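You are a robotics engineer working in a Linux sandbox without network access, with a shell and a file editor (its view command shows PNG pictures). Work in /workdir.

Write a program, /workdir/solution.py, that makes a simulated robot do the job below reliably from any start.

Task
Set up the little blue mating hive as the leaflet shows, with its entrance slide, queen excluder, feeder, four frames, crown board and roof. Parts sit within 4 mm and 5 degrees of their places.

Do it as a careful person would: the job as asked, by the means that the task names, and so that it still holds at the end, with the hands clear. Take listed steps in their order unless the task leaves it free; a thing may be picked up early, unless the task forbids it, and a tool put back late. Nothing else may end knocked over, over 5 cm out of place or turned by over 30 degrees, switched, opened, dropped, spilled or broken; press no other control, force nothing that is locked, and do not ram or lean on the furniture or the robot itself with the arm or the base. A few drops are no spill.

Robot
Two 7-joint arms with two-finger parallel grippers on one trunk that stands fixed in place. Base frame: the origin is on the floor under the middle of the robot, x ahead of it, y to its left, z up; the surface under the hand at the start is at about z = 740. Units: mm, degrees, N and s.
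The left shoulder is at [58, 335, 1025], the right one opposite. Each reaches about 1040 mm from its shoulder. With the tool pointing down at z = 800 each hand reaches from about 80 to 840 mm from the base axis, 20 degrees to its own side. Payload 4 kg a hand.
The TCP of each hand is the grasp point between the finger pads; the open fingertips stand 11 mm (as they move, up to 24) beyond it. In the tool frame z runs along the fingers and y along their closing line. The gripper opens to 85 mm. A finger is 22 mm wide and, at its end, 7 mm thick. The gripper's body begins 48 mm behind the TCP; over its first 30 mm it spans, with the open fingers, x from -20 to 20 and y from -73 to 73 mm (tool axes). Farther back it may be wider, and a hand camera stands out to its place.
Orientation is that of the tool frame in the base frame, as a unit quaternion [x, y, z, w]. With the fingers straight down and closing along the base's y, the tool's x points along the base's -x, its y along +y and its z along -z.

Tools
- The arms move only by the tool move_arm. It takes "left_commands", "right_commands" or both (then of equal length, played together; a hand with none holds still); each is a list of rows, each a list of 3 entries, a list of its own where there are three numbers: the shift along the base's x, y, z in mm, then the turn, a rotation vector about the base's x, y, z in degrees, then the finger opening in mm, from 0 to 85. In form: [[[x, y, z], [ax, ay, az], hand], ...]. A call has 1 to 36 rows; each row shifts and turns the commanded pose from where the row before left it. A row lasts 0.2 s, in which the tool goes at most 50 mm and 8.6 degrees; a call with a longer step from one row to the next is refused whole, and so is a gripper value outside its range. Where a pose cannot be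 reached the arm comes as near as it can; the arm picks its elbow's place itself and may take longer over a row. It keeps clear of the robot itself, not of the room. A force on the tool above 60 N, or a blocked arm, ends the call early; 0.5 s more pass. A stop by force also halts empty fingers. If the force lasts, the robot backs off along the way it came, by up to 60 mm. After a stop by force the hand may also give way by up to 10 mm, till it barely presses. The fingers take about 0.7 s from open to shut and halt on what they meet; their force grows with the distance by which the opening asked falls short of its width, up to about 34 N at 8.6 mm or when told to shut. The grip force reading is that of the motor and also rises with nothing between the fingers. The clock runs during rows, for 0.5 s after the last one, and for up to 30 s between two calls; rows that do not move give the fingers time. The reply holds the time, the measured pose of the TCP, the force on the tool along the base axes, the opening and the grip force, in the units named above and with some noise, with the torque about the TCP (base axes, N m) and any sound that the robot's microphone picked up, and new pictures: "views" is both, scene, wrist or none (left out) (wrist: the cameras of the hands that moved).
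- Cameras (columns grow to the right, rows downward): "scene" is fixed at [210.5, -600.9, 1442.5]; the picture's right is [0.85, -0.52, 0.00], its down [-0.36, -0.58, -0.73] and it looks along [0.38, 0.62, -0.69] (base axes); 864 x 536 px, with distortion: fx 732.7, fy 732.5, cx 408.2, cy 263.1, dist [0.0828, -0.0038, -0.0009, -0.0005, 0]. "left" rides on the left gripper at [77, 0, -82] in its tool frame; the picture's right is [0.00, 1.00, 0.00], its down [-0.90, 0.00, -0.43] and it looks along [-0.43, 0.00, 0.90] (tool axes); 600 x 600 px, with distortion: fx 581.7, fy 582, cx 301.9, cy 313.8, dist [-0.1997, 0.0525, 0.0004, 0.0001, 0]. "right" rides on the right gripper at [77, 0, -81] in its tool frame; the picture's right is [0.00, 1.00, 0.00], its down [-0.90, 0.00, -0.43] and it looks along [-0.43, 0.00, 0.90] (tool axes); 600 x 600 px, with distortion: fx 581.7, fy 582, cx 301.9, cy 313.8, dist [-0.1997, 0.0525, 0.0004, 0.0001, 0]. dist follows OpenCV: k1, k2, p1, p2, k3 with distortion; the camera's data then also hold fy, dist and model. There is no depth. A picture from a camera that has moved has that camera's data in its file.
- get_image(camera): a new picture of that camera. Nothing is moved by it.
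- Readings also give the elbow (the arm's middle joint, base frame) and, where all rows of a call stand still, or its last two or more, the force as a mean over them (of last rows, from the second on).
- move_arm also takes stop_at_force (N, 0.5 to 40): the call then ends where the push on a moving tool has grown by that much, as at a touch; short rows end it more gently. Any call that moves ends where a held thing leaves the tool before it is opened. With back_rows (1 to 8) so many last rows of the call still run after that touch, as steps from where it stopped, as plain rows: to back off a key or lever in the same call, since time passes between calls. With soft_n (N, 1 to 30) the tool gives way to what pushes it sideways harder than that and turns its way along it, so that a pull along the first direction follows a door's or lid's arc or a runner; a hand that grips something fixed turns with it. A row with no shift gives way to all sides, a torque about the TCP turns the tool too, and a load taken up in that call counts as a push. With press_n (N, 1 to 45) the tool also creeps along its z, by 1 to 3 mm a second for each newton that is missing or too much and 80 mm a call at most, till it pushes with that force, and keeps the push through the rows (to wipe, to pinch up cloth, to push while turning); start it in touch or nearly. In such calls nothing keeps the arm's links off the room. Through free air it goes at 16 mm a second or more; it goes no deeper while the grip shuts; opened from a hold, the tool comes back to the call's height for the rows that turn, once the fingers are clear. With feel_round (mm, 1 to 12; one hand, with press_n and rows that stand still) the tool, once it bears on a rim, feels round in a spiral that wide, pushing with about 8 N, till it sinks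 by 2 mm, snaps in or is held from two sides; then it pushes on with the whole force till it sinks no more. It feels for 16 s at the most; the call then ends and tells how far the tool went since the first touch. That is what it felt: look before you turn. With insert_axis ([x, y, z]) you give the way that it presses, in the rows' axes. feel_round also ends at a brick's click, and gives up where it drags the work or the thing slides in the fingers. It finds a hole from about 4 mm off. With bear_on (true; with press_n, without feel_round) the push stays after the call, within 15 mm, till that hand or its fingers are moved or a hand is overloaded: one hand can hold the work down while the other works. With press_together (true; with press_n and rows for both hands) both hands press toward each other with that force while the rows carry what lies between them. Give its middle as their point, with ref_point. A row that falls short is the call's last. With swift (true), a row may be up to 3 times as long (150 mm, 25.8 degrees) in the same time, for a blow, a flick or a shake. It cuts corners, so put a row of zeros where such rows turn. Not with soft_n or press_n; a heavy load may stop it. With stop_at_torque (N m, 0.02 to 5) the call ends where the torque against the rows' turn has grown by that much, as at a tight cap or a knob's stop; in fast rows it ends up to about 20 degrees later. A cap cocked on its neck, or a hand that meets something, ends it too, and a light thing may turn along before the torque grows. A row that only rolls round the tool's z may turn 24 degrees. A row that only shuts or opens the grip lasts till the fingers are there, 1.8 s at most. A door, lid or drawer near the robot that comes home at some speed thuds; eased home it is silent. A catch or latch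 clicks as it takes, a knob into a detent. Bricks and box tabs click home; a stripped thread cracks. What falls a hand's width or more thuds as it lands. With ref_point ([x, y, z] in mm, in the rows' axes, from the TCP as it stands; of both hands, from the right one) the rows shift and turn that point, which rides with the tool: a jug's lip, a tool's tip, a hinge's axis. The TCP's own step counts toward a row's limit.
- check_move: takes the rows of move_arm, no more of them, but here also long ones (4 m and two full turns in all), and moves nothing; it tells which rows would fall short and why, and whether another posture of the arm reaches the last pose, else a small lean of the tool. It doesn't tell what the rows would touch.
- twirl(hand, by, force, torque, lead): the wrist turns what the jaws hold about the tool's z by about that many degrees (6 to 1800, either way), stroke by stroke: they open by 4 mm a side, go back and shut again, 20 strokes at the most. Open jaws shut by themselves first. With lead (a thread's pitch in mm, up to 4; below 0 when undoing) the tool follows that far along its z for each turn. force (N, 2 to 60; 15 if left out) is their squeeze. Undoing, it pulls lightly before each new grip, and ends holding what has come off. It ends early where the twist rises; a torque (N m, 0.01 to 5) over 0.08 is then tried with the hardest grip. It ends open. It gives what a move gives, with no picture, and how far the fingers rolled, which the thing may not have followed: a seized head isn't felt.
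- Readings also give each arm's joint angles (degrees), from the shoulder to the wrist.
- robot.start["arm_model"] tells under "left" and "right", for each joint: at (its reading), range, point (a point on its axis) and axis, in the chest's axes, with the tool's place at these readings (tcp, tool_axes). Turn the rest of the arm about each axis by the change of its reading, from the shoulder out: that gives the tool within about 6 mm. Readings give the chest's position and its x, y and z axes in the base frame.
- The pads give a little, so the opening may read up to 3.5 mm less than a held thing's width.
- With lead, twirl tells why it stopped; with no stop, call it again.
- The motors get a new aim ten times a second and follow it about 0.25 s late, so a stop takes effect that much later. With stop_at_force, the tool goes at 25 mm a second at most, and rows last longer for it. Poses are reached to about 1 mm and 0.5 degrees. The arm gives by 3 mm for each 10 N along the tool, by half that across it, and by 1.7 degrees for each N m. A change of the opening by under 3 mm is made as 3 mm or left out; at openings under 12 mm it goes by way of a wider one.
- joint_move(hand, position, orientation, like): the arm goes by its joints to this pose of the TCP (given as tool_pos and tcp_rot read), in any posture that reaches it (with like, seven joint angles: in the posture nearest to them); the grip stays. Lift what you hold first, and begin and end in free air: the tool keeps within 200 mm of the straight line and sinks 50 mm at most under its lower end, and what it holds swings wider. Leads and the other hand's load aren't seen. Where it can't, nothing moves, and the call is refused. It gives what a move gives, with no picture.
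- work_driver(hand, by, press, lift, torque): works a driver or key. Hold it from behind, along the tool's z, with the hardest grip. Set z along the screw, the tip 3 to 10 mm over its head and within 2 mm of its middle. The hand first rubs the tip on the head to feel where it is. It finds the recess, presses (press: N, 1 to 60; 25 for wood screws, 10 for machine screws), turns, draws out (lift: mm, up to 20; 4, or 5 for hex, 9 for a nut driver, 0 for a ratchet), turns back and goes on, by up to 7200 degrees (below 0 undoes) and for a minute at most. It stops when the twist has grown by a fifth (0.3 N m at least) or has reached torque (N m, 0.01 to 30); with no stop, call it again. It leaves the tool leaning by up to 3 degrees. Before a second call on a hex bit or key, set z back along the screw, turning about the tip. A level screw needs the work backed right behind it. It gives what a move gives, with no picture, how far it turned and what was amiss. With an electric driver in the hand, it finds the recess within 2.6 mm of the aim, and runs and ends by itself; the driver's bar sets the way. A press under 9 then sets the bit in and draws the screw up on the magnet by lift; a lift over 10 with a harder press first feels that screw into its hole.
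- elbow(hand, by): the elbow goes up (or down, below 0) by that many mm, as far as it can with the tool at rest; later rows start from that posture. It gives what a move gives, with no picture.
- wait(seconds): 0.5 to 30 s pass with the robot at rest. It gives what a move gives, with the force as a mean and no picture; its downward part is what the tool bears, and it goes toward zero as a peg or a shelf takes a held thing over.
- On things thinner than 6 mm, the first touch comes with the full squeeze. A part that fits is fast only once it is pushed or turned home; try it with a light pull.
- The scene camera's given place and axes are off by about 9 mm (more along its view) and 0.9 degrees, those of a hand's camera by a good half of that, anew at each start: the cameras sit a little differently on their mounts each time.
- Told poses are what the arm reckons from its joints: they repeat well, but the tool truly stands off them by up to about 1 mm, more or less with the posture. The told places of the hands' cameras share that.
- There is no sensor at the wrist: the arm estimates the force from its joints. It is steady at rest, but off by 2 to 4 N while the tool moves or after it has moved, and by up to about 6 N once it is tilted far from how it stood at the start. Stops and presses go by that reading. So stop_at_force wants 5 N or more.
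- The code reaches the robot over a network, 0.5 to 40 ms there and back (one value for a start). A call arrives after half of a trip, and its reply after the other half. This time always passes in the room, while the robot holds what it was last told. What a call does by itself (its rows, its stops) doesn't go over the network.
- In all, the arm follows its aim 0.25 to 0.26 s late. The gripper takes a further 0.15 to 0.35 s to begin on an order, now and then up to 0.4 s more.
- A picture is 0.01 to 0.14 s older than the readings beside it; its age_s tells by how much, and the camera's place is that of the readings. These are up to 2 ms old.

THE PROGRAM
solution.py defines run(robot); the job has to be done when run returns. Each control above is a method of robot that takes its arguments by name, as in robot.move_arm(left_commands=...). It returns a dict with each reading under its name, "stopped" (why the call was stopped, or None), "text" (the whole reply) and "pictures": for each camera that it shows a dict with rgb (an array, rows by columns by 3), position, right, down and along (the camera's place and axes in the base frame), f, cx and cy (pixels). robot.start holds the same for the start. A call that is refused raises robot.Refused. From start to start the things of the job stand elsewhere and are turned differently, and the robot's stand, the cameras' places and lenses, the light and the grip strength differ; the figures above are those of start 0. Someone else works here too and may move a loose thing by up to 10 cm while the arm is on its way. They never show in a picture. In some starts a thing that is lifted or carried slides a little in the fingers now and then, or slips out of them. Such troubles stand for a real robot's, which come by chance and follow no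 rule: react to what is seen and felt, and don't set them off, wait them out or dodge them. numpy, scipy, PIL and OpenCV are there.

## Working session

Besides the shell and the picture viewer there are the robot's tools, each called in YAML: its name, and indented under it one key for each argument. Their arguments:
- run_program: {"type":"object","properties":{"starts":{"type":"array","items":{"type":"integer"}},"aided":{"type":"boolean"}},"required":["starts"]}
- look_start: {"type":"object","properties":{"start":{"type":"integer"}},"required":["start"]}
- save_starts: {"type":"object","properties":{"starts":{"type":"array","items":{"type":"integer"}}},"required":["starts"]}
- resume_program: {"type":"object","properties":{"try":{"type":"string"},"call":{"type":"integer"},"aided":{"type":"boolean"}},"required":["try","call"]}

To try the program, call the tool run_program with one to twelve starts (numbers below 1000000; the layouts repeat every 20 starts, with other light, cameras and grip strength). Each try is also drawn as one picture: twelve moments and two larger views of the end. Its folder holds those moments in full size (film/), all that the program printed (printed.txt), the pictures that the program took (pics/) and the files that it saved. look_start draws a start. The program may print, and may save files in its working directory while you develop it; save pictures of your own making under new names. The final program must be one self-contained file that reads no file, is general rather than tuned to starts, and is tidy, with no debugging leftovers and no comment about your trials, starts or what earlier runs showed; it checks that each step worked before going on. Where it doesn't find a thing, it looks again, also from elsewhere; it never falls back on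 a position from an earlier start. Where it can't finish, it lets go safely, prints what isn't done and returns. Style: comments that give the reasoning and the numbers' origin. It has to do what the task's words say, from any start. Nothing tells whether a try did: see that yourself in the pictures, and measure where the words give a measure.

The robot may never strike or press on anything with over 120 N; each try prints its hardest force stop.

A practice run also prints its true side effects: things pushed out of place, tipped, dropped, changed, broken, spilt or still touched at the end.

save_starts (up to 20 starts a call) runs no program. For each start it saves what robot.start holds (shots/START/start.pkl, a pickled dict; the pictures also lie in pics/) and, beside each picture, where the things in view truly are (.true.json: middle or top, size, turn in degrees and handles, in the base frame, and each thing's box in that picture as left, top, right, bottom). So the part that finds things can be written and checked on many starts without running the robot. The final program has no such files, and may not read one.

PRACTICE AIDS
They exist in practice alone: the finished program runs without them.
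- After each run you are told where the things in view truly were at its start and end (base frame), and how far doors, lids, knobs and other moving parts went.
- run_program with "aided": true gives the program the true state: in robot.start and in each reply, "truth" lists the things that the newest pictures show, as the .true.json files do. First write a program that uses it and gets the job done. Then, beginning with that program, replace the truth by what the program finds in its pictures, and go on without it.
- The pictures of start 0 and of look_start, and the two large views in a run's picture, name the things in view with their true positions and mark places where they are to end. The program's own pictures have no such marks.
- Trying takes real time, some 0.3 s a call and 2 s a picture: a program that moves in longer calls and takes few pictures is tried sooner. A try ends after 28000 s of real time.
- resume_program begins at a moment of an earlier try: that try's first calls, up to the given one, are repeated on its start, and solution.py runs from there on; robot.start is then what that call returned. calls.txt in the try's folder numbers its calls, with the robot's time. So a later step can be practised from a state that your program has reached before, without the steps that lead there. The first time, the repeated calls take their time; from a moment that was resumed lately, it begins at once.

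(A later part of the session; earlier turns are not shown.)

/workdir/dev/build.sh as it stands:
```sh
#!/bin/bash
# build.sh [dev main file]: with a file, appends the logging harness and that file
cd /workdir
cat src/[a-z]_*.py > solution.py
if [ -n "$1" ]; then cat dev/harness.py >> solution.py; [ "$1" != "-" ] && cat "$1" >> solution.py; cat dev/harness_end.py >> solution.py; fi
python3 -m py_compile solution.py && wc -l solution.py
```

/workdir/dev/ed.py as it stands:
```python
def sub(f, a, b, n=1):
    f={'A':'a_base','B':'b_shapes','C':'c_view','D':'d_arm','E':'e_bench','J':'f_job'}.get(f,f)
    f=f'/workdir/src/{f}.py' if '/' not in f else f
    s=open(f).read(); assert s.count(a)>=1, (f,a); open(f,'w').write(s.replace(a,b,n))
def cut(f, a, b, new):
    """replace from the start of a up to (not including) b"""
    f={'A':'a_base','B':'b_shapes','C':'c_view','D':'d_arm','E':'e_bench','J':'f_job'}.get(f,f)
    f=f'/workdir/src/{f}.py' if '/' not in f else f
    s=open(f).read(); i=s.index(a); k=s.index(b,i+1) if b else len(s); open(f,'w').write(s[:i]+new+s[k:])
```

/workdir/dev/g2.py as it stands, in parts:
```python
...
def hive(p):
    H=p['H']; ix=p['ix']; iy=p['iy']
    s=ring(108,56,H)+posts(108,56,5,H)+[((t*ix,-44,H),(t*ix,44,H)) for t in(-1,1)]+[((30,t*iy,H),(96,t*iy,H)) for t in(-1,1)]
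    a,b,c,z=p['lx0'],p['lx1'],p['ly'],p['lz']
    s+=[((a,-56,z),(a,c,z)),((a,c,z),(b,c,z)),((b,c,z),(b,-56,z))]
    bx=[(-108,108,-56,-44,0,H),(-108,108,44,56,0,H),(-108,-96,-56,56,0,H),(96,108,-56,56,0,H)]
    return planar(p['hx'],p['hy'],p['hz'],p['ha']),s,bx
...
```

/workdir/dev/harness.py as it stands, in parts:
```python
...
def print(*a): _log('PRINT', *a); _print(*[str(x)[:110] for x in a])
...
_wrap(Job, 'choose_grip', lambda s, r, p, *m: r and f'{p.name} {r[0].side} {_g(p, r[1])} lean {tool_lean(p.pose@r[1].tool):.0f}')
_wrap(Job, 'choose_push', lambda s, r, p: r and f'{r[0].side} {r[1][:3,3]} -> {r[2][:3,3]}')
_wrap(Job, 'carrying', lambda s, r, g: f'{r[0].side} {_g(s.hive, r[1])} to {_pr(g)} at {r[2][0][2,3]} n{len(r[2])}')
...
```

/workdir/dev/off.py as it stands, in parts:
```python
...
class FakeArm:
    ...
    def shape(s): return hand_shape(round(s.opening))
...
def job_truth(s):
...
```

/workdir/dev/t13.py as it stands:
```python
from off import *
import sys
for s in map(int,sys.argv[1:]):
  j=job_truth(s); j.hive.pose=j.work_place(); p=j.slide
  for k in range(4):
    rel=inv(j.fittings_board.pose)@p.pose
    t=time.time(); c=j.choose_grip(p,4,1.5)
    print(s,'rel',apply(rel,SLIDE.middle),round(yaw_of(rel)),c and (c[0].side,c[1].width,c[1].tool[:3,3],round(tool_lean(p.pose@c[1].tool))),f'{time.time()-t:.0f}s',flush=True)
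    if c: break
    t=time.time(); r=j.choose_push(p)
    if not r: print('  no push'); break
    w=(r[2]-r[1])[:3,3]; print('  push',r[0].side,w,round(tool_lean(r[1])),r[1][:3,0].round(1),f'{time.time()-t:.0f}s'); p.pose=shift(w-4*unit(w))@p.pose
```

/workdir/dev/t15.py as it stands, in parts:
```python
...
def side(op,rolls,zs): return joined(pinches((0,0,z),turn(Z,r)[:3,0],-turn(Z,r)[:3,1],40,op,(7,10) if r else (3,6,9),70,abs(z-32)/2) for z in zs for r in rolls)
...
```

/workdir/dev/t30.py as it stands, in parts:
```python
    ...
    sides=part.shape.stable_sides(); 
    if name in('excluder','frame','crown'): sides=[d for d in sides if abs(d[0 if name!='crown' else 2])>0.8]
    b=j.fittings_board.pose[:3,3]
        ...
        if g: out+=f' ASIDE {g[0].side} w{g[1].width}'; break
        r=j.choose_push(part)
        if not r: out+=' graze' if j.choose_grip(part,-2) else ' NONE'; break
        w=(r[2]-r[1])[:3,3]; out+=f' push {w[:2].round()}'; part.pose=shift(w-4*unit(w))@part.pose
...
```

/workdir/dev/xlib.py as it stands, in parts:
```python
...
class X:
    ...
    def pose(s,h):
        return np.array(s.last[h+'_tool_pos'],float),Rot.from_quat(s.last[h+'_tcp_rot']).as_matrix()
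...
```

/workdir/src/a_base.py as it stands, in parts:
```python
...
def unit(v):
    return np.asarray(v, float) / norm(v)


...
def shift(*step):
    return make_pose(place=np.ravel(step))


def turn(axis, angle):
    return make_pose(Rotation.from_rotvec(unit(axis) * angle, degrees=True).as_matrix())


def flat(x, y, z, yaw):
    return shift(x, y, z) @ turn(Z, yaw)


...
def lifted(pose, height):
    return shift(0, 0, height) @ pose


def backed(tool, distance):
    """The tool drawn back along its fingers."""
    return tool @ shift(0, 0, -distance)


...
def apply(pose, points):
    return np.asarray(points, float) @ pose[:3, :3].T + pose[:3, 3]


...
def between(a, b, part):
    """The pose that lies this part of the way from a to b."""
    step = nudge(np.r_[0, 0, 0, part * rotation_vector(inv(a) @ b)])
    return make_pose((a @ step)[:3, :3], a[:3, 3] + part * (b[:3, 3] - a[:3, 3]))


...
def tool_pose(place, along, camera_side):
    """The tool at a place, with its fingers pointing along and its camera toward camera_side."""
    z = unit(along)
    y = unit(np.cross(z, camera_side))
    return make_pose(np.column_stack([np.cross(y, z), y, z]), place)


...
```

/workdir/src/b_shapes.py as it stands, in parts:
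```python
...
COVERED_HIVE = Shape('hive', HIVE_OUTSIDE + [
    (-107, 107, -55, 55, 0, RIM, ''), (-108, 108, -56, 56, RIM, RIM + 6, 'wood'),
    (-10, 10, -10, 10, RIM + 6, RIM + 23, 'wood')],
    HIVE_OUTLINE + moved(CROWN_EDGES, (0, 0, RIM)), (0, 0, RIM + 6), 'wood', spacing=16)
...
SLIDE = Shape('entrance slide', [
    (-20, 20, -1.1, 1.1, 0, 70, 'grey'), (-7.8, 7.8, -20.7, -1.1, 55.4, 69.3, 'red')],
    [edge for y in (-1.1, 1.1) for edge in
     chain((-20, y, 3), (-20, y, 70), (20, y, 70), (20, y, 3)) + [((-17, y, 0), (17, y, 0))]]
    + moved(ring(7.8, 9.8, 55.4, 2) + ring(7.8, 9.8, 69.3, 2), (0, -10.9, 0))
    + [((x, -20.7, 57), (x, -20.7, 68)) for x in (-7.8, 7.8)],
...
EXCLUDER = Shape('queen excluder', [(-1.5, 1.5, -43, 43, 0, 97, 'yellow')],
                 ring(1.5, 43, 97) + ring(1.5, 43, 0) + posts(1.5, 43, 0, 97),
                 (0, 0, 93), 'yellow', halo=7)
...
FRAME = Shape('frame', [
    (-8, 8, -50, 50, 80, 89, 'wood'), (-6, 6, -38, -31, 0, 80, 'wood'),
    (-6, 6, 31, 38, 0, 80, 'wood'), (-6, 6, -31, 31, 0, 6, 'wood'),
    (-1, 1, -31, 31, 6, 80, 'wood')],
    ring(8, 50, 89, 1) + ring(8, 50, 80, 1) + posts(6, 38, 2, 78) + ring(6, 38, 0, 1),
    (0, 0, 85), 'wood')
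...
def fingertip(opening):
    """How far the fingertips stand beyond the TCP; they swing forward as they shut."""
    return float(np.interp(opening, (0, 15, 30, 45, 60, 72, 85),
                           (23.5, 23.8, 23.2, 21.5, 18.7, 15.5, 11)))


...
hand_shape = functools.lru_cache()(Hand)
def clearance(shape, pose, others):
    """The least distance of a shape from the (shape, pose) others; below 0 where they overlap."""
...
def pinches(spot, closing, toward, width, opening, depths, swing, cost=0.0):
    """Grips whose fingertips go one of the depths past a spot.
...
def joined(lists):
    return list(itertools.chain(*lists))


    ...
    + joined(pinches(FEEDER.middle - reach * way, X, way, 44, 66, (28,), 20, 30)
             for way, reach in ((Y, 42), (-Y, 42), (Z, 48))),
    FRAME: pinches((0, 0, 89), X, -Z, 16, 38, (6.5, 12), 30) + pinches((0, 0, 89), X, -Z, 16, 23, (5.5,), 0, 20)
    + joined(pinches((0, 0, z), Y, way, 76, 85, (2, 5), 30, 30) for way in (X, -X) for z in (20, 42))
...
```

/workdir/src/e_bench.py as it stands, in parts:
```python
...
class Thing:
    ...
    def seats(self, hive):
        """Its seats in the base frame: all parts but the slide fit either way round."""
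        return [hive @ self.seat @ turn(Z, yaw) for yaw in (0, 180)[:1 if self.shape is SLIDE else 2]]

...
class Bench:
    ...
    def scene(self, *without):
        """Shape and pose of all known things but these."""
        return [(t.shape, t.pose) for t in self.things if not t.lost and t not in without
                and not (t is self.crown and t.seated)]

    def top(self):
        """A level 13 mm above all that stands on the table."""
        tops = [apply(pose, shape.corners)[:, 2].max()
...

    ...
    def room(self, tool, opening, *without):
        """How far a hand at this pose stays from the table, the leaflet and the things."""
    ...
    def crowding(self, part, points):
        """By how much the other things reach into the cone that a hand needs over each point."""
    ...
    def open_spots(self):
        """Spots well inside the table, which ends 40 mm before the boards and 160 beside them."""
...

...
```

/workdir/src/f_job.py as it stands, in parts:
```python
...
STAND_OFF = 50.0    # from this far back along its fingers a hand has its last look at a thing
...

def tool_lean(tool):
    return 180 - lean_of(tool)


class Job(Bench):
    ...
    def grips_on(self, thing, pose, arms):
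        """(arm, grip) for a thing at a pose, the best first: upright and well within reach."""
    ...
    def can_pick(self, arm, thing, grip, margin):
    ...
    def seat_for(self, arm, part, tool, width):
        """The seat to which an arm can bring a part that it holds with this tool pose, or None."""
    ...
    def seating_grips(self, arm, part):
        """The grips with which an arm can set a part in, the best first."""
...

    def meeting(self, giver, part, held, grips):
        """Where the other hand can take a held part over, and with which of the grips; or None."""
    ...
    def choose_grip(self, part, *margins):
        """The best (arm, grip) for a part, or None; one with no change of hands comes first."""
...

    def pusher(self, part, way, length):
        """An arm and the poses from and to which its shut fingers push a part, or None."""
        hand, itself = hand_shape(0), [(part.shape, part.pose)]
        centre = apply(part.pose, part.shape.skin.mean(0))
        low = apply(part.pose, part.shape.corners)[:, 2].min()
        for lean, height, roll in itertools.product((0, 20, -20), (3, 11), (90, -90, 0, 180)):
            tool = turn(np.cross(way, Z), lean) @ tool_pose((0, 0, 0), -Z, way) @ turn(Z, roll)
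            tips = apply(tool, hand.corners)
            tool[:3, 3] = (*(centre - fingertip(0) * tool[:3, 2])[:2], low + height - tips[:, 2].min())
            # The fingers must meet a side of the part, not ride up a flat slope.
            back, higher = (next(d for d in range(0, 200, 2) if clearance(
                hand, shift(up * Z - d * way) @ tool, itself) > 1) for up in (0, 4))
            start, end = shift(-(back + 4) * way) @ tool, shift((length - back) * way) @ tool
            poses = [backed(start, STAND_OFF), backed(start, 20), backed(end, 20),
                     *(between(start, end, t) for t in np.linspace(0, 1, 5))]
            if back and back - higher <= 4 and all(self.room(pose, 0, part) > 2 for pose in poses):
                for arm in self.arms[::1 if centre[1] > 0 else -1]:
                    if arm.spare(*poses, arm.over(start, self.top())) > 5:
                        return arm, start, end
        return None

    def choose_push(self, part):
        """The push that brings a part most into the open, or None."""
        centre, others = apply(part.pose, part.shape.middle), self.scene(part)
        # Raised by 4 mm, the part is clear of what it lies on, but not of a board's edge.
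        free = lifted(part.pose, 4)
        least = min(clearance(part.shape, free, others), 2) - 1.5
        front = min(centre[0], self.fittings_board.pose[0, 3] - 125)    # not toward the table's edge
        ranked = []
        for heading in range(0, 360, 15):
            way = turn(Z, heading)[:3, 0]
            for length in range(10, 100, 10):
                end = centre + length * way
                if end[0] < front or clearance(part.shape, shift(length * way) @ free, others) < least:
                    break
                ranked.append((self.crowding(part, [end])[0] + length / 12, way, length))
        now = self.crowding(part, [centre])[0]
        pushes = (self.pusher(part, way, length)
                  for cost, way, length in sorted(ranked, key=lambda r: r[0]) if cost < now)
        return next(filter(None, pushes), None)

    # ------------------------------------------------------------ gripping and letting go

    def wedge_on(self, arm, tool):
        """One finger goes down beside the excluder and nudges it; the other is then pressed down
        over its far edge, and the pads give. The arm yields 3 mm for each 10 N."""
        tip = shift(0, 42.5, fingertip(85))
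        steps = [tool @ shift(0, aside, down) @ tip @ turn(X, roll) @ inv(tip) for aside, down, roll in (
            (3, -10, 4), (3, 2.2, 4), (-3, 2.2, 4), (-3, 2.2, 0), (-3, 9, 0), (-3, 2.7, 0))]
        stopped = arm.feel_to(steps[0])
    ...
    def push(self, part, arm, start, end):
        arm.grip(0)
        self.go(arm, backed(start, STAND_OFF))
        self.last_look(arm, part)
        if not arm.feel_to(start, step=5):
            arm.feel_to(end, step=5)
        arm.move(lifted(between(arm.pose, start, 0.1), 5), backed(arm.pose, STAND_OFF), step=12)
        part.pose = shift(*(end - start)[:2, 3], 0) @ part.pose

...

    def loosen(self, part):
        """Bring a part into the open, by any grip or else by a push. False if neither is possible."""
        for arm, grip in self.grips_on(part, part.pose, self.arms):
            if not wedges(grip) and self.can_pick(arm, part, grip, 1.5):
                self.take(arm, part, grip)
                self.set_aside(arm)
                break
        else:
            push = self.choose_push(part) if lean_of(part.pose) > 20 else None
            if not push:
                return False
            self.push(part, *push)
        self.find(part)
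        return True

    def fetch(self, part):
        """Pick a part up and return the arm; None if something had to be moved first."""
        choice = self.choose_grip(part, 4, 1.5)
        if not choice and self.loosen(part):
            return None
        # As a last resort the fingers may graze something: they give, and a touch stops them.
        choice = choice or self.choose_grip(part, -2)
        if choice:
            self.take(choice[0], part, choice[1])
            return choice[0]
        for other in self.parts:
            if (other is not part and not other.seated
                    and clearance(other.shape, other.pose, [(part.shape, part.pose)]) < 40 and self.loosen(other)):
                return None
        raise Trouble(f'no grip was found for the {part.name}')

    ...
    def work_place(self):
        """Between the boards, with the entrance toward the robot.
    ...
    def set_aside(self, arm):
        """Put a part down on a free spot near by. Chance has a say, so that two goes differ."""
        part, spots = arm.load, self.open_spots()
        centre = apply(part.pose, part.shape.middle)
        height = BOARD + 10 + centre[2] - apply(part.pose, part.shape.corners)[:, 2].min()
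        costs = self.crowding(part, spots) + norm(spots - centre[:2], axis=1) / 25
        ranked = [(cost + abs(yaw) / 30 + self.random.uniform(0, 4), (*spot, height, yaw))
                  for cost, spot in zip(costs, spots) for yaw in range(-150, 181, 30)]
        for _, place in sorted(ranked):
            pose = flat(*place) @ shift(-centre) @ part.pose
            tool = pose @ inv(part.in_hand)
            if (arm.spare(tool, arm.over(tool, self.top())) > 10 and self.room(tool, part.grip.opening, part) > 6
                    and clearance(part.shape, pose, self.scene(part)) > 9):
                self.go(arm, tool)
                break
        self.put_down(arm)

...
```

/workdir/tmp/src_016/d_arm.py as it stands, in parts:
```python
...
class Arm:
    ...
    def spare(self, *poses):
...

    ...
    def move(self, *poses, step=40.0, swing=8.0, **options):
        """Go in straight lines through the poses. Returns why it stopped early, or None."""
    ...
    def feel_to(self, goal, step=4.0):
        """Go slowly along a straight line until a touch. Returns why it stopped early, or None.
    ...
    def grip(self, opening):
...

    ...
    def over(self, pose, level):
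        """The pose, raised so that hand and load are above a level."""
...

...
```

```bash
cd /workdir/dev; python3 - <<'E'
from ed import *
sub('B','''             for way, reach in ((Y, 42), (-Y, 42), (Z, 48))),''','''             for way, reach in ((Y, 42), (-Y, 42), (Z, 48)))
    + joined(pinches((21 * s, 0, z), Y, -s * X, 81, 85, (20,), 20, 60 - z) for s in (-1, 1) for z in (18, 28)),''')
cut('J','    def pusher(','    # ------------------------------------------------------------ gripping','''    def pusher(self, part, way, length):
        """An arm and the poses from and to which its shut fingers shift a part, or None.

        They push at its side or, if it lies flat, drag it from above.
        """
        hand, itself = hand_shape(0), [(part.shape, part.pose)]
        centre = apply(part.pose, part.shape.skin.mean(0))
        low = apply(part.pose, part.shape.corners)[:, 2].min()

        def clear_of_it(tool, away):
            return next(d for d in range(0, 200, 2) if clearance(hand, shift(d * away) @ tool, itself) > 1)

        for lean, height, roll in itertools.product((0, 20, -20), (3, 11), (90, -90, 0, 180)):
            tool = turn(np.cross(way, Z), lean) @ tool_pose((0, 0, 0), -Z, way) @ turn(Z, roll)
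            tips = apply(tool, hand.corners)
            tool[:3, 3] = (*(centre - fingertip(0) * tool[:3, 2])[:2], low + height - tips[:, 2].min())
            if lies_flat(part):
                start = lifted(tool, clear_of_it(tool, Z))
                end = shift(length * way) @ start
            else:
                back = clear_of_it(tool, -way)
                # The fingers must meet a side of the part, not ride up a flat slope.
                if not back or back - clear_of_it(lifted(tool, 4), -way) > 4:
                    continue
                start, end = shift(-(back + 4) * way) @ tool, shift((length - back) * way) @ tool
            poses = [backed(start, STAND_OFF), backed(start, 20), backed(end, 20),
                     *(between(start, end, t) for t in np.linspace(0, 1, 5))]
            if all(self.room(pose, 0, part) > 2 for pose in poses):
                for arm in self.arms[::1 if centre[1] > 0 else -1]:
                    if arm.spare(*poses, arm.over(start, self.top())) > 5:
                        return arm, start, end
        return None

    def choose_push(self, part, anyhow):
        """The push that brings a part most into the open, or None. If anyhow, it need not gain."""
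        centre, others = apply(part.pose, part.shape.middle), self.scene(part)
        # Raised by 4 mm, the part is clear of what it lies on, but not of a board's edge.
        free = lifted(part.pose, 4)
        least = min(clearance(part.shape, free, others), 2) - 1.5
        spots = self.open_spots()
        low, high = np.minimum(spots.min(0) - (25, 0), centre[:2]), np.maximum(spots.max(0) + (25, 0), centre[:2])
        ranked = []
        for heading in range(0, 360, 15):
            way = turn(Z, heading)[:3, 0]
            for length in range(10, 130, 10):
                end = (centre + length * way)[:2]
                if ((end < low) | (end > high)).any() or clearance(
                        part.shape, shift(length * way) @ free, others) < least:
                    break
                ranked.append((self.crowding(part, [end])[0] + abs(length - 60 * anyhow) / 12, way, length))
        now = self.crowding(part, [centre])[0]
        pushes = (self.pusher(part, way, length)
                  for cost, way, length in sorted(ranked, key=lambda r: r[0]) if cost < now or anyhow)
        return next(filter(None, pushes), None)

''')
sub('J','''def tool_lean(tool):''','''def lies_flat(part):
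    return part.shape in (EXCLUDER, FRAME) and abs(part.pose[2, 0]) > 0.95


def tool_lean(tool):''')
sub('J','''        if not arm.feel_to(start, step=5):
            arm.feel_to(end, step=5)
        arm.move(lifted(between(arm.pose, start, 0.1), 5), backed(arm.pose, STAND_OFF), step=12)
''','''        if lies_flat(part):
            arm.feel_to(lifted(start, -5), step=5)
            arm.move(end @ inv(start) @ arm.pose, step=5, press_n=6)
        elif not arm.feel_to(start, step=5):
            arm.feel_to(end, step=5)
        ease = 0.1 * (not lies_flat(part))
        arm.move(lifted(between(arm.pose, start, ease), 5), backed(arm.pose, STAND_OFF), step=12)
''')
sub('J','''        ease = 0.1 * (not lies_flat(part))
        arm.move(lifted(between(arm.pose, start, ease), 5), backed(arm.pose, STAND_OFF), step=12)
''','''        arm.move(lifted(between(arm.pose, start, 0.03), 6), backed(arm.pose, STAND_OFF), step=12)
''')
sub('J','def loosen(self, part):','def loosen(self, part, anyhow=False):')
sub('J','self.choose_push(part) if lean_of','self.choose_push(part, anyhow) if lean_of')
sub('J','''        for other in self.parts:
            if (other is not part and not other.seated
                    and clearance(other.shape, other.pose, [(part.shape, part.pose)]) < 40 and self.loosen(other)):
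                return None
        raise Trouble''','''        near = [other for other in self.parts if other is not part and not other.seated
                and clearance(other.shape, other.pose, [(part.shape, part.pose)]) < 40]
        if self.loosen(part, anyhow=True) or any(self.loosen(other) for other in near):
            return None
        raise Trouble''')
sub('/workdir/dev/harness.py',"'choose_push', lambda s, r, p:","'choose_push', lambda s, r, p, a:")
sub('/workdir/dev/t30.py',"""r=j.choose_push(part)
        if not r: out+=' graze' if j.choose_grip(part,-2) else ' NONE'; break""","""r=j.choose_push(part,False)
        if not r and j.choose_grip(part,-2): out+=' graze'; break
        if not r: r=j.choose_push(part,True); out+=' anyhow'
        if not r: out+=' NONE'; break""")
sub('/workdir/dev/t30.py',"    if name in('excluder'","    if name=='slide': sides=[d for d in sides if abs(d[2])<0.8]\n    if name in('excluder'")
sub('/workdir/dev/t13.py',"j.choose_push(p)","j.choose_push(p,False)")
E
(timeout 560 python3 t30.py 1 excluder feeder > ../tmp/o1.txt 2>&1 &  timeout 560 python3 t30.py 2 slide frame > ../tmp/o2.txt 2>&1; wait); cat ../tmp/o1.txt ../tmp/o2.txt
```

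```text
excluder s9 down [ 1. -0. -0.] at [101. 265.] hive [-15.  322.5] lv0: GRIP right w86 1s
excluder s19 down [ 1. -0. -0.] at [-81.  14.] hive [-22.  327.5] lv8: GRIP right w86 1s
excluder s2 down [-1. -0. -0.] at [103. 268.] hive [-15. 290.] lv8: GRIP right w86 1s
excluder s11 down [-1. -0. -0.] at [-78.  68.] hive [-15. 275.] lv8: anyhow NONE 2s
excluder s2 down [ 1. -0. -0.] at [  71. -120.] hive [-15. 290.] lv8: anyhow NONE 10s
excluder s11 down [ 1. -0. -0.] at [ 97. 272.] hive [-15. 275.] lv0: push [20.  0.] push [10.  0.] graze 1s
excluder s13 down [-1. -0. -0.] at [-122. -130.] hive [-15. 294.] lv8: GRIP right w86 1s
excluder s19 down [ 1. -0. -0.] at [ 93. 347.] hive [-22.  327.5] lv0: push [20.  0.] GRIP left w86 1s
excluder s6 down [ 1. -0. -0.] at [107. 346.] hive [-15.  298.5] lv0: GRIP left w86 1s
excluder s4 down [-1. -0. -0.] at [-121.  130.] hive [-15. 297.] lv8: push [  0. -20.] push [ -3. -10.] anyhow push [ 0. 50.] push [  0. -50.] 1s
excluder s0 down [-1. -0. -0.] at [108. 252.] hive [-15.  323.5] lv0: GRIP left w86 1s
excluder s16 down [ 1. -0. -0.] at [-113.  184.] hive [ 25. 275.] lv8: GRIP left w86 1s
feeder s7 down [-0.  1. -0.] at [ -5. -64.] hive [-15.  277.5] lv8: push [-62. 107.] GRIP right w44 1s
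feeder s9 down [-0.  1. -0.] at [-75. 119.] hive [-15.  322.5] lv8: GRIP right w44 0s
feeder s14 down [ 0. -0. -1.] at [-111.   62.] hive [-15. 320.] lv8: GRIP right w10 0s
feeder s8 down [0. 0. 1.] at [-59.  97.] hive [-15.  274.5] lv8: GRIP right w44 1s
feeder s14 down [-1.  0.  0.] at [-44.  55.] hive [-15. 320.] lv8: GRIP right w81 1s
feeder s14 down [ 0. -0. -1.] at [-70. 154.] hive [-15. 320.] lv8: GRIP right w10 0s
feeder s9 down [1. 0. 0.] at [-122.   30.] hive [-15.  322.5] lv8: GRIP right w10 0s
feeder s17 down [-0.  1. -0.] at [-106.  140.] hive [ 57. 304.] lv8: GRIP left w44 1s
feeder s8 down [-1.  0.  0.] at [-31.  99.] hive [-15.  274.5] lv8: GRIP left w81 1s
feeder s3 down [ 0. -0. -1.] at [ 97. 300.] hive [-15.  284.5] lv0: GRIP left w10 0s
feeder s12 down [0. 0. 1.] at [-110. -119.] hive [-15. 309.] lv8: GRIP right w44 1s
feeder s14 down [-1.  0.  0.] at [-128.  146.] hive [-15. 320.] lv8: GRIP right w81 1s
slide s16 down [0. 1. 0.] at [ -85. -121.] hive [ 25. 275.] lv8: GRIP right w16 0s
slide s14 down [ 0.  -0.9 -0.3] at [ 74. 217.] hive [-15. 320.] lv0: push [  0. -34.] graze 33s
slide s11 down [ 0.8 -0.5  0. ] at [ -5. -36.] hive [-15. 275.] lv8: GRIP left w2.2 1s
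slide s10 down [-0.8 -0.5 -0. ] at [ -54. -123.] hive [-69.  297.5] lv8: GRIP right w2.2 1s
slide s8 down [0. 1. 0.] at [-128.  -72.] hive [-15.  274.5] lv8: GRIP right w16 0s
slide s10 down [-0.8 -0.5 -0. ] at [-116.  -36.] hive [-69.  297.5] lv8: GRIP right w2.2 1s
slide s13 down [0. 1. 0.] at [-109.  -11.] hive [-15. 294.] lv8: ASIDE right w16 2s
slide s10 down [-0.8 -0.5 -0. ] at [ 63. 301.] hive [-69.  297.5] lv0: anyhow push [17. 62.] GRIP right w2.2 5s
slide s11 down [0. 1. 0.] at [ 82. 144.] hive [-15. 275.] lv8: anyhow NONE 14s
slide s0 down [0. 1. 0.] at [ 89. 273.] hive [-15.  323.5] lv0: ASIDE left w16 1s
slide s16 down [ 0.  -0.9 -0.3] at [-86. 269.] hive [ 25. 275.] lv0: GRIP right w40 3s
slide s9 down [-0.8 -0.5 -0. ] at [ -66. -143.] hive [-15.  322.5] lv8: GRIP right w2.2 1s
frame s2 down [ 1.  0. -0.] at [-93.  84.] hive [-15. 290.] lv8: GRIP left w76 2s
frame s17 down [-1.  0. -0.] at [-92.  -8.] hive [ 57. 304.] lv8: push [10. 17.] push [9. 5.] GRIP left w76 5s
frame s12 down [ 1.  0. -0.] at [-125.   30.] hive [-15. 309.] lv8: GRIP left w76 2s
frame s4 down [ 1.  0. -0.] at [-25. -29.] hive [-15. 297.] lv8: push [  0. 110.] GRIP right w76 4s
frame s15 down [-1.  0. -0.] at [-104.   73.] hive [ 22. 270.] lv8: GRIP left w76 2s
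frame s3 down [-1.  0. -0.] at [-48.  47.] hive [-15.  284.5] lv8: GRIP right w76 2s
frame s16 down [-1.  0. -0.] at [-57.  42.] hive [ 25. 275.] lv8: GRIP left w76 2s
frame s5 down [ 1.  0. -0.] at [-81. 166.] hive [ 25.  328.5] lv8: GRIP right w76 4s
frame s17 down [-1.  0. -0.] at [-105.  147.] hive [ 57. 304.] lv8: GRIP left w76 3s
frame s3 down [ 1.  0. -0.] at [-117.   26.] hive [-15.  284.5] lv8: GRIP left w76 2s
frame s8 down [-1.  0. -0.] at [-65.  99.] hive [-15.  274.5] lv8: GRIP right w76 3s
frame s5 down [ 1.  0. -0.] at [-101.  111.] hive [ 25.  328.5] lv8: GRIP left w76 2s
```

```bash
cd /workdir/dev; python3 - <<'E'
from ed import *
sub('J','''                start = lifted(tool, clear_of_it(tool, Z))
''','''                tool = shift(30 * way * (height > 3)) @ tool
                start = lifted(tool, clear_of_it(tool, Z))
''')
cut('J','    def pusher(','    def choose_push(','''    def strokes(self, part, way, length):
        """Poses from and to which shut fingers can shift a part, were nothing else in the way.

        They push at its side or, if it lies flat, drag it from above.
        """
        hand, itself = hand_shape(0), [(part.shape, part.pose)]
        centre = apply(part.pose, part.shape.skin.mean(0))
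        low = apply(part.pose, part.shape.corners)[:, 2].min()

        def clear_of_it(tool, away):
            return next(d for d in range(0, 200, 2) if clearance(hand, shift(d * away) @ tool, itself) > 1)

        for lean, roll in itertools.product((0, 20, -20), (90, -90, 0, 180)):
            tool = turn(np.cross(way, Z), lean) @ tool_pose((0, 0, 0), -Z, way) @ turn(Z, roll)
            tips = apply(tool, hand.corners)[:, 2].min()
            tool[:3, 3] = (*(centre - fingertip(0) * tool[:3, 2])[:2], low + 3 - tips)
            if lies_flat(part):
                for under in (tool, shift(28 * way) @ tool):
                    start = lifted(under, clear_of_it(under, Z))
                    yield start, shift(length * way) @ start
            else:
                for inside in (tool, lifted(tool, 8)):
                    back = clear_of_it(inside, -way)
                    # The fingers must meet a side of the part, not ride up a flat slope.
                    if back and back - clear_of_it(lifted(inside, 4), -way) <= 4:
                        yield shift(-(back + 4) * way) @ inside, shift((length - back) * way) @ inside

    def pusher(self, part, way, length):
        """An arm and a stroke of its fingers that shifts a part so far, or None."""
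        for start, end in self.strokes(part, way, length):
            poses = [backed(start, STAND_OFF), backed(start, 20), backed(end, 20),
                     *(between(start, end, t) for t in np.linspace(0, 1, 5))]
            if all(self.room(pose, 0, part) > 2 for pose in poses):
                for arm in self.arms[::1 if start[1, 3] > 0 else -1]:
                    if arm.spare(*poses, arm.over(start, self.top())) > 5:
                        return arm, start, end
        return None

''')
sub('J','''        near = [other for other in self.parts if other is not part and not other.seated
                and clearance(other.shape, other.pose, [(part.shape, part.pose)]) < 40]
        if self.loosen(part, anyhow=True) or any(self.loosen(other) for other in near):
            return None
''','''        near = [other for other in self.parts if other is not part and not other.seated
                and clearance(other.shape, other.pose, [(part.shape, part.pose)]) < 40]
        if any(self.loosen(other) for other in near) or self.loosen(part, anyhow=True):
            return None
''')
sub('J','''        for _, place in sorted(ranked):
            pose = flat(*place) @ shift(-centre) @ part.pose
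            tool = pose @ inv(part.in_hand)
            if (arm.spare(tool, arm.over(tool, self.top())) > 10 and self.room(tool, part.grip.opening, part) > 6
                    and clearance(part.shape, pose, self.scene(part)) > 9):
''','''        others = self.scene(part, self.fittings_board, self.parts_board)
        for margin, (_, place) in itertools.product((45, 9), sorted(ranked)):
            pose = flat(*place) @ shift(-centre) @ part.pose
            tool = pose @ inv(part.in_hand)
            if (arm.spare(tool, arm.over(tool, self.top())) > 10 and clearance(part.shape, pose, others) > margin
                    and self.room(tool, part.grip.opening, part) > 6
                    and clearance(part.shape, pose, self.scene(part)) > 9):
''')
E
cat > t31.py <<'E'
from off import *
import sys
for s in map(int,sys.argv[1:]):
  j=job_truth(s); j.hive.pose=j.work_place(); p=j.slide; out=f'{s} hive {j.hive.pose[:2,3]} board {j.fittings_board.pose[:2,3]}:'; t=time.time()
  for k in range(4):
    c=j.choose_grip(p,4,1.5)
    if c:
        out+=f' {c[0].side} w{c[1].width} lean {tool_lean(p.pose@c[1].tool):.0f}'
        if j.seat_for(c[0],p,c[1].tool,c[1].width) is None:
            m=j.meeting(c[0],p,c[1],j.seating_grips(c[0].other,p)); out+=f' meet {apply(m[0],SLIDE.middle)-j.hive.pose[:3,3]}'
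        break
    g=next(((a,g) for a,g in j.grips_on(p,p.pose,j.arms) if j.can_pick(a,p,g,1.5)),None)
    if g:
        a=g[0]; p.grip=g[1]; p.in_hand=inv(g[1].tool); a.load=p
        def go(arm,tool): p.pose=tool@p.in_hand
        j.go=go; j.put_down=lambda arm: None; j.set_aside(a); a.load=None; p.pose=lifted(p.pose,-10)
        out+=f' aside w{g[1].width} to {apply(p.pose,SLIDE.middle)-j.fittings_board.pose[:3,3]}'; continue
    r=j.choose_push(p,False)
    if not r: out+=' no push'; break
    w=(r[2]-r[1])[:3,3]; out+=f' push {w[:2].round()}'; p.pose=shift(w-4*unit(w))@p.pose
  out+=' |'
  for part in j.parts:
    if part is not j.slide:
        r=j.choose_grip(part,4,1.5)
        out+=' None' if not r else f' {r[0].side[0]}{tool_lean(part.pose@r[1].tool):.0f}'+('H' if j.seat_for(r[0],part,r[1].tool,r[1].width) is None else '')
    part.pose=part.seats(j.hive.pose)[0]; part.seated=True
    if part is j.crown: j.hive.shape=COVERED_HIVE
  print(out,f'{time.time()-t:.0f}s',flush=True)
E
(timeout 560 python3 t31.py 0 1 2 3 4 5 6 7 8 9 > ../tmp/o1.txt 2>&1 &  timeout 560 python3 t31.py 10 11 12 13 14 15 16 17 18 19 > ../tmp/o2.txt 2>&1; wait); cat ../tmp/o1.txt ../tmp/o2.txt
```

```text
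0 hive [541.  106.5] board [ 556. -217.]: push [-4. 14.] push [ 0. 74.] aside w40 to [-100.    10.    11.8] left w40 lean 10 meet [ -43.5 -315.5  138.7] | r0 r0 r10 r10 r0 r0 l0 l0 51s
1 hive [541.   99.5] board [ 556. -182.]: right w40 lean 12 meet [ -97.2 -306.7  192.1] | r0 r0 r10 r0 r0 r0 l0 l0 4s
2 hive [473. -25.] board [ 488. -315.]: right w2.2 lean 32 meet [ -57.4 -336.1  183.9] | r0 r0 r0 r0 r0 r0 l10 l0 3s
3 hive [474.   15.5] board [ 489. -269.]: right w40 lean 0 meet [ -99.1 -303.5  186. ] | r0 r0 r0 r0 r0 r0 l10 l0 4s
4 hive [527.  -2.] board [ 542. -299.]: right w40 lean 10 meet [ -59.  -356.3  124.3] | r0 r0 r0 r0 r0 r0 l0 l0 3s
5 hive [470.   13.5] board [ 445. -315.]: right w40 lean 20 meet [-111.3 -339.6  103.6] | r0 r0 r0 r0 r0 r0 l10 l0 5s
6 hive [480.  -16.5] board [ 495. -315.]: right w40 lean 0 meet [ -58.6 -304.8  163.3] | r0 r0 r0 r0 r0 r0 l10 l0 3s
7 hive [523.   13.5] board [ 538. -264.]: right w2.2 lean 31 meet [ -67.2 -359.2  120.2] | r0 r0 r0 r0 r0 r0 l0 l0 5s
8 hive [566.   82.5] board [ 581. -192.]: right w40 lean 0 meet [ -99.  -295.   186.7] | r0 r0 r10 r10 r0 r0 l0 l0 3s
9 hive [532.  -49.5] board [ 547. -372.]: aside w40 to [ -40.  -190.    11.8] right w40 lean 0 meet [ -62.3 -351.1  191.2] | r0 r0 r0 r0 r0 r0 l0 l0 9s
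10 hive [585.  -20.5] board [ 654. -318.]: right w40 lean 8 meet [  12.6 -346.4  235.6] | r0 r0 r0 r0 r0 r0 l0 l0 3s
11 hive [480.  10.] board [ 495. -265.]: aside w40 to [ -60.  -190.    11.8] right w40 lean 20 meet [ -97.4 -298.7  191.2] | r0 r0 r0 r0 r0 r0 l10 l0 17s
12 hive [522. 109.] board [ 537. -200.]: right w40 lean 0 meet [ -81.6 -340.6  110.8] | r0 r0 r10 r0 r0 r0 l0 l0 7s
13 hive [515.  76.] board [ 530. -218.]: right w40 lean 10 meet [ -81.5 -322.5  108.8] | r0 r0 r0 r0 r0 r0 l0 l0 4s
14 hive [572.   8.] board [ 587. -312.]: right w40 lean 0 meet [ -46.5 -361.6  152.2] | r0 r0 r0 r0 r0 r0 l0 l0 3s
15 hive [470.  47.] board [ 448. -223.]: right w40 lean 10 meet [ -99.1 -347.7  116.3] | r0 r0 r0 r0 r0 r0 l10 l0 5s
16 hive [470.  10.] board [ 445. -265.]: right w40 lean 27 meet [-138.9 -257.3  187.2] | r0 r0 r0 r0 r0 r0 l10 l0 4s
17 hive [470.  85.] board [ 413. -219.]: right w40 lean 9 meet [-125.2   47.8  141.9] | r0 r0 r0 r0 r0 r0 l10 l0 5s
18 hive [480.  -4.] board [ 495. -302.]: right w40 lean 2 meet [-109.5 -213.6  149.7] | r0 r0 r0 r0 r0 r0 l10 l0 4s
19 hive [585.  108.5] board [ 607. -219.]: right w40 lean 0 meet [ -67.6 -326.5  128.2] | r0 r0 r20 r10 r10 r0 l0 l0 3s
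```

```bash
cd /workdir; cat > dev/m_drop.py <<'E'
DROPS = {'all': 3, 'queen excluder': (0.5, 1, 100, 520), 'feeder': (0.4, 1, 100, 330), 'frame': (0.3, 2, 110, 430), 'crown board': (0.4, 1, 60, 400), 'roof': (0.4, 1, 60, 450)}
E
dev/build.sh dev/m_drop.py
```

```text
1988 solution.py
```

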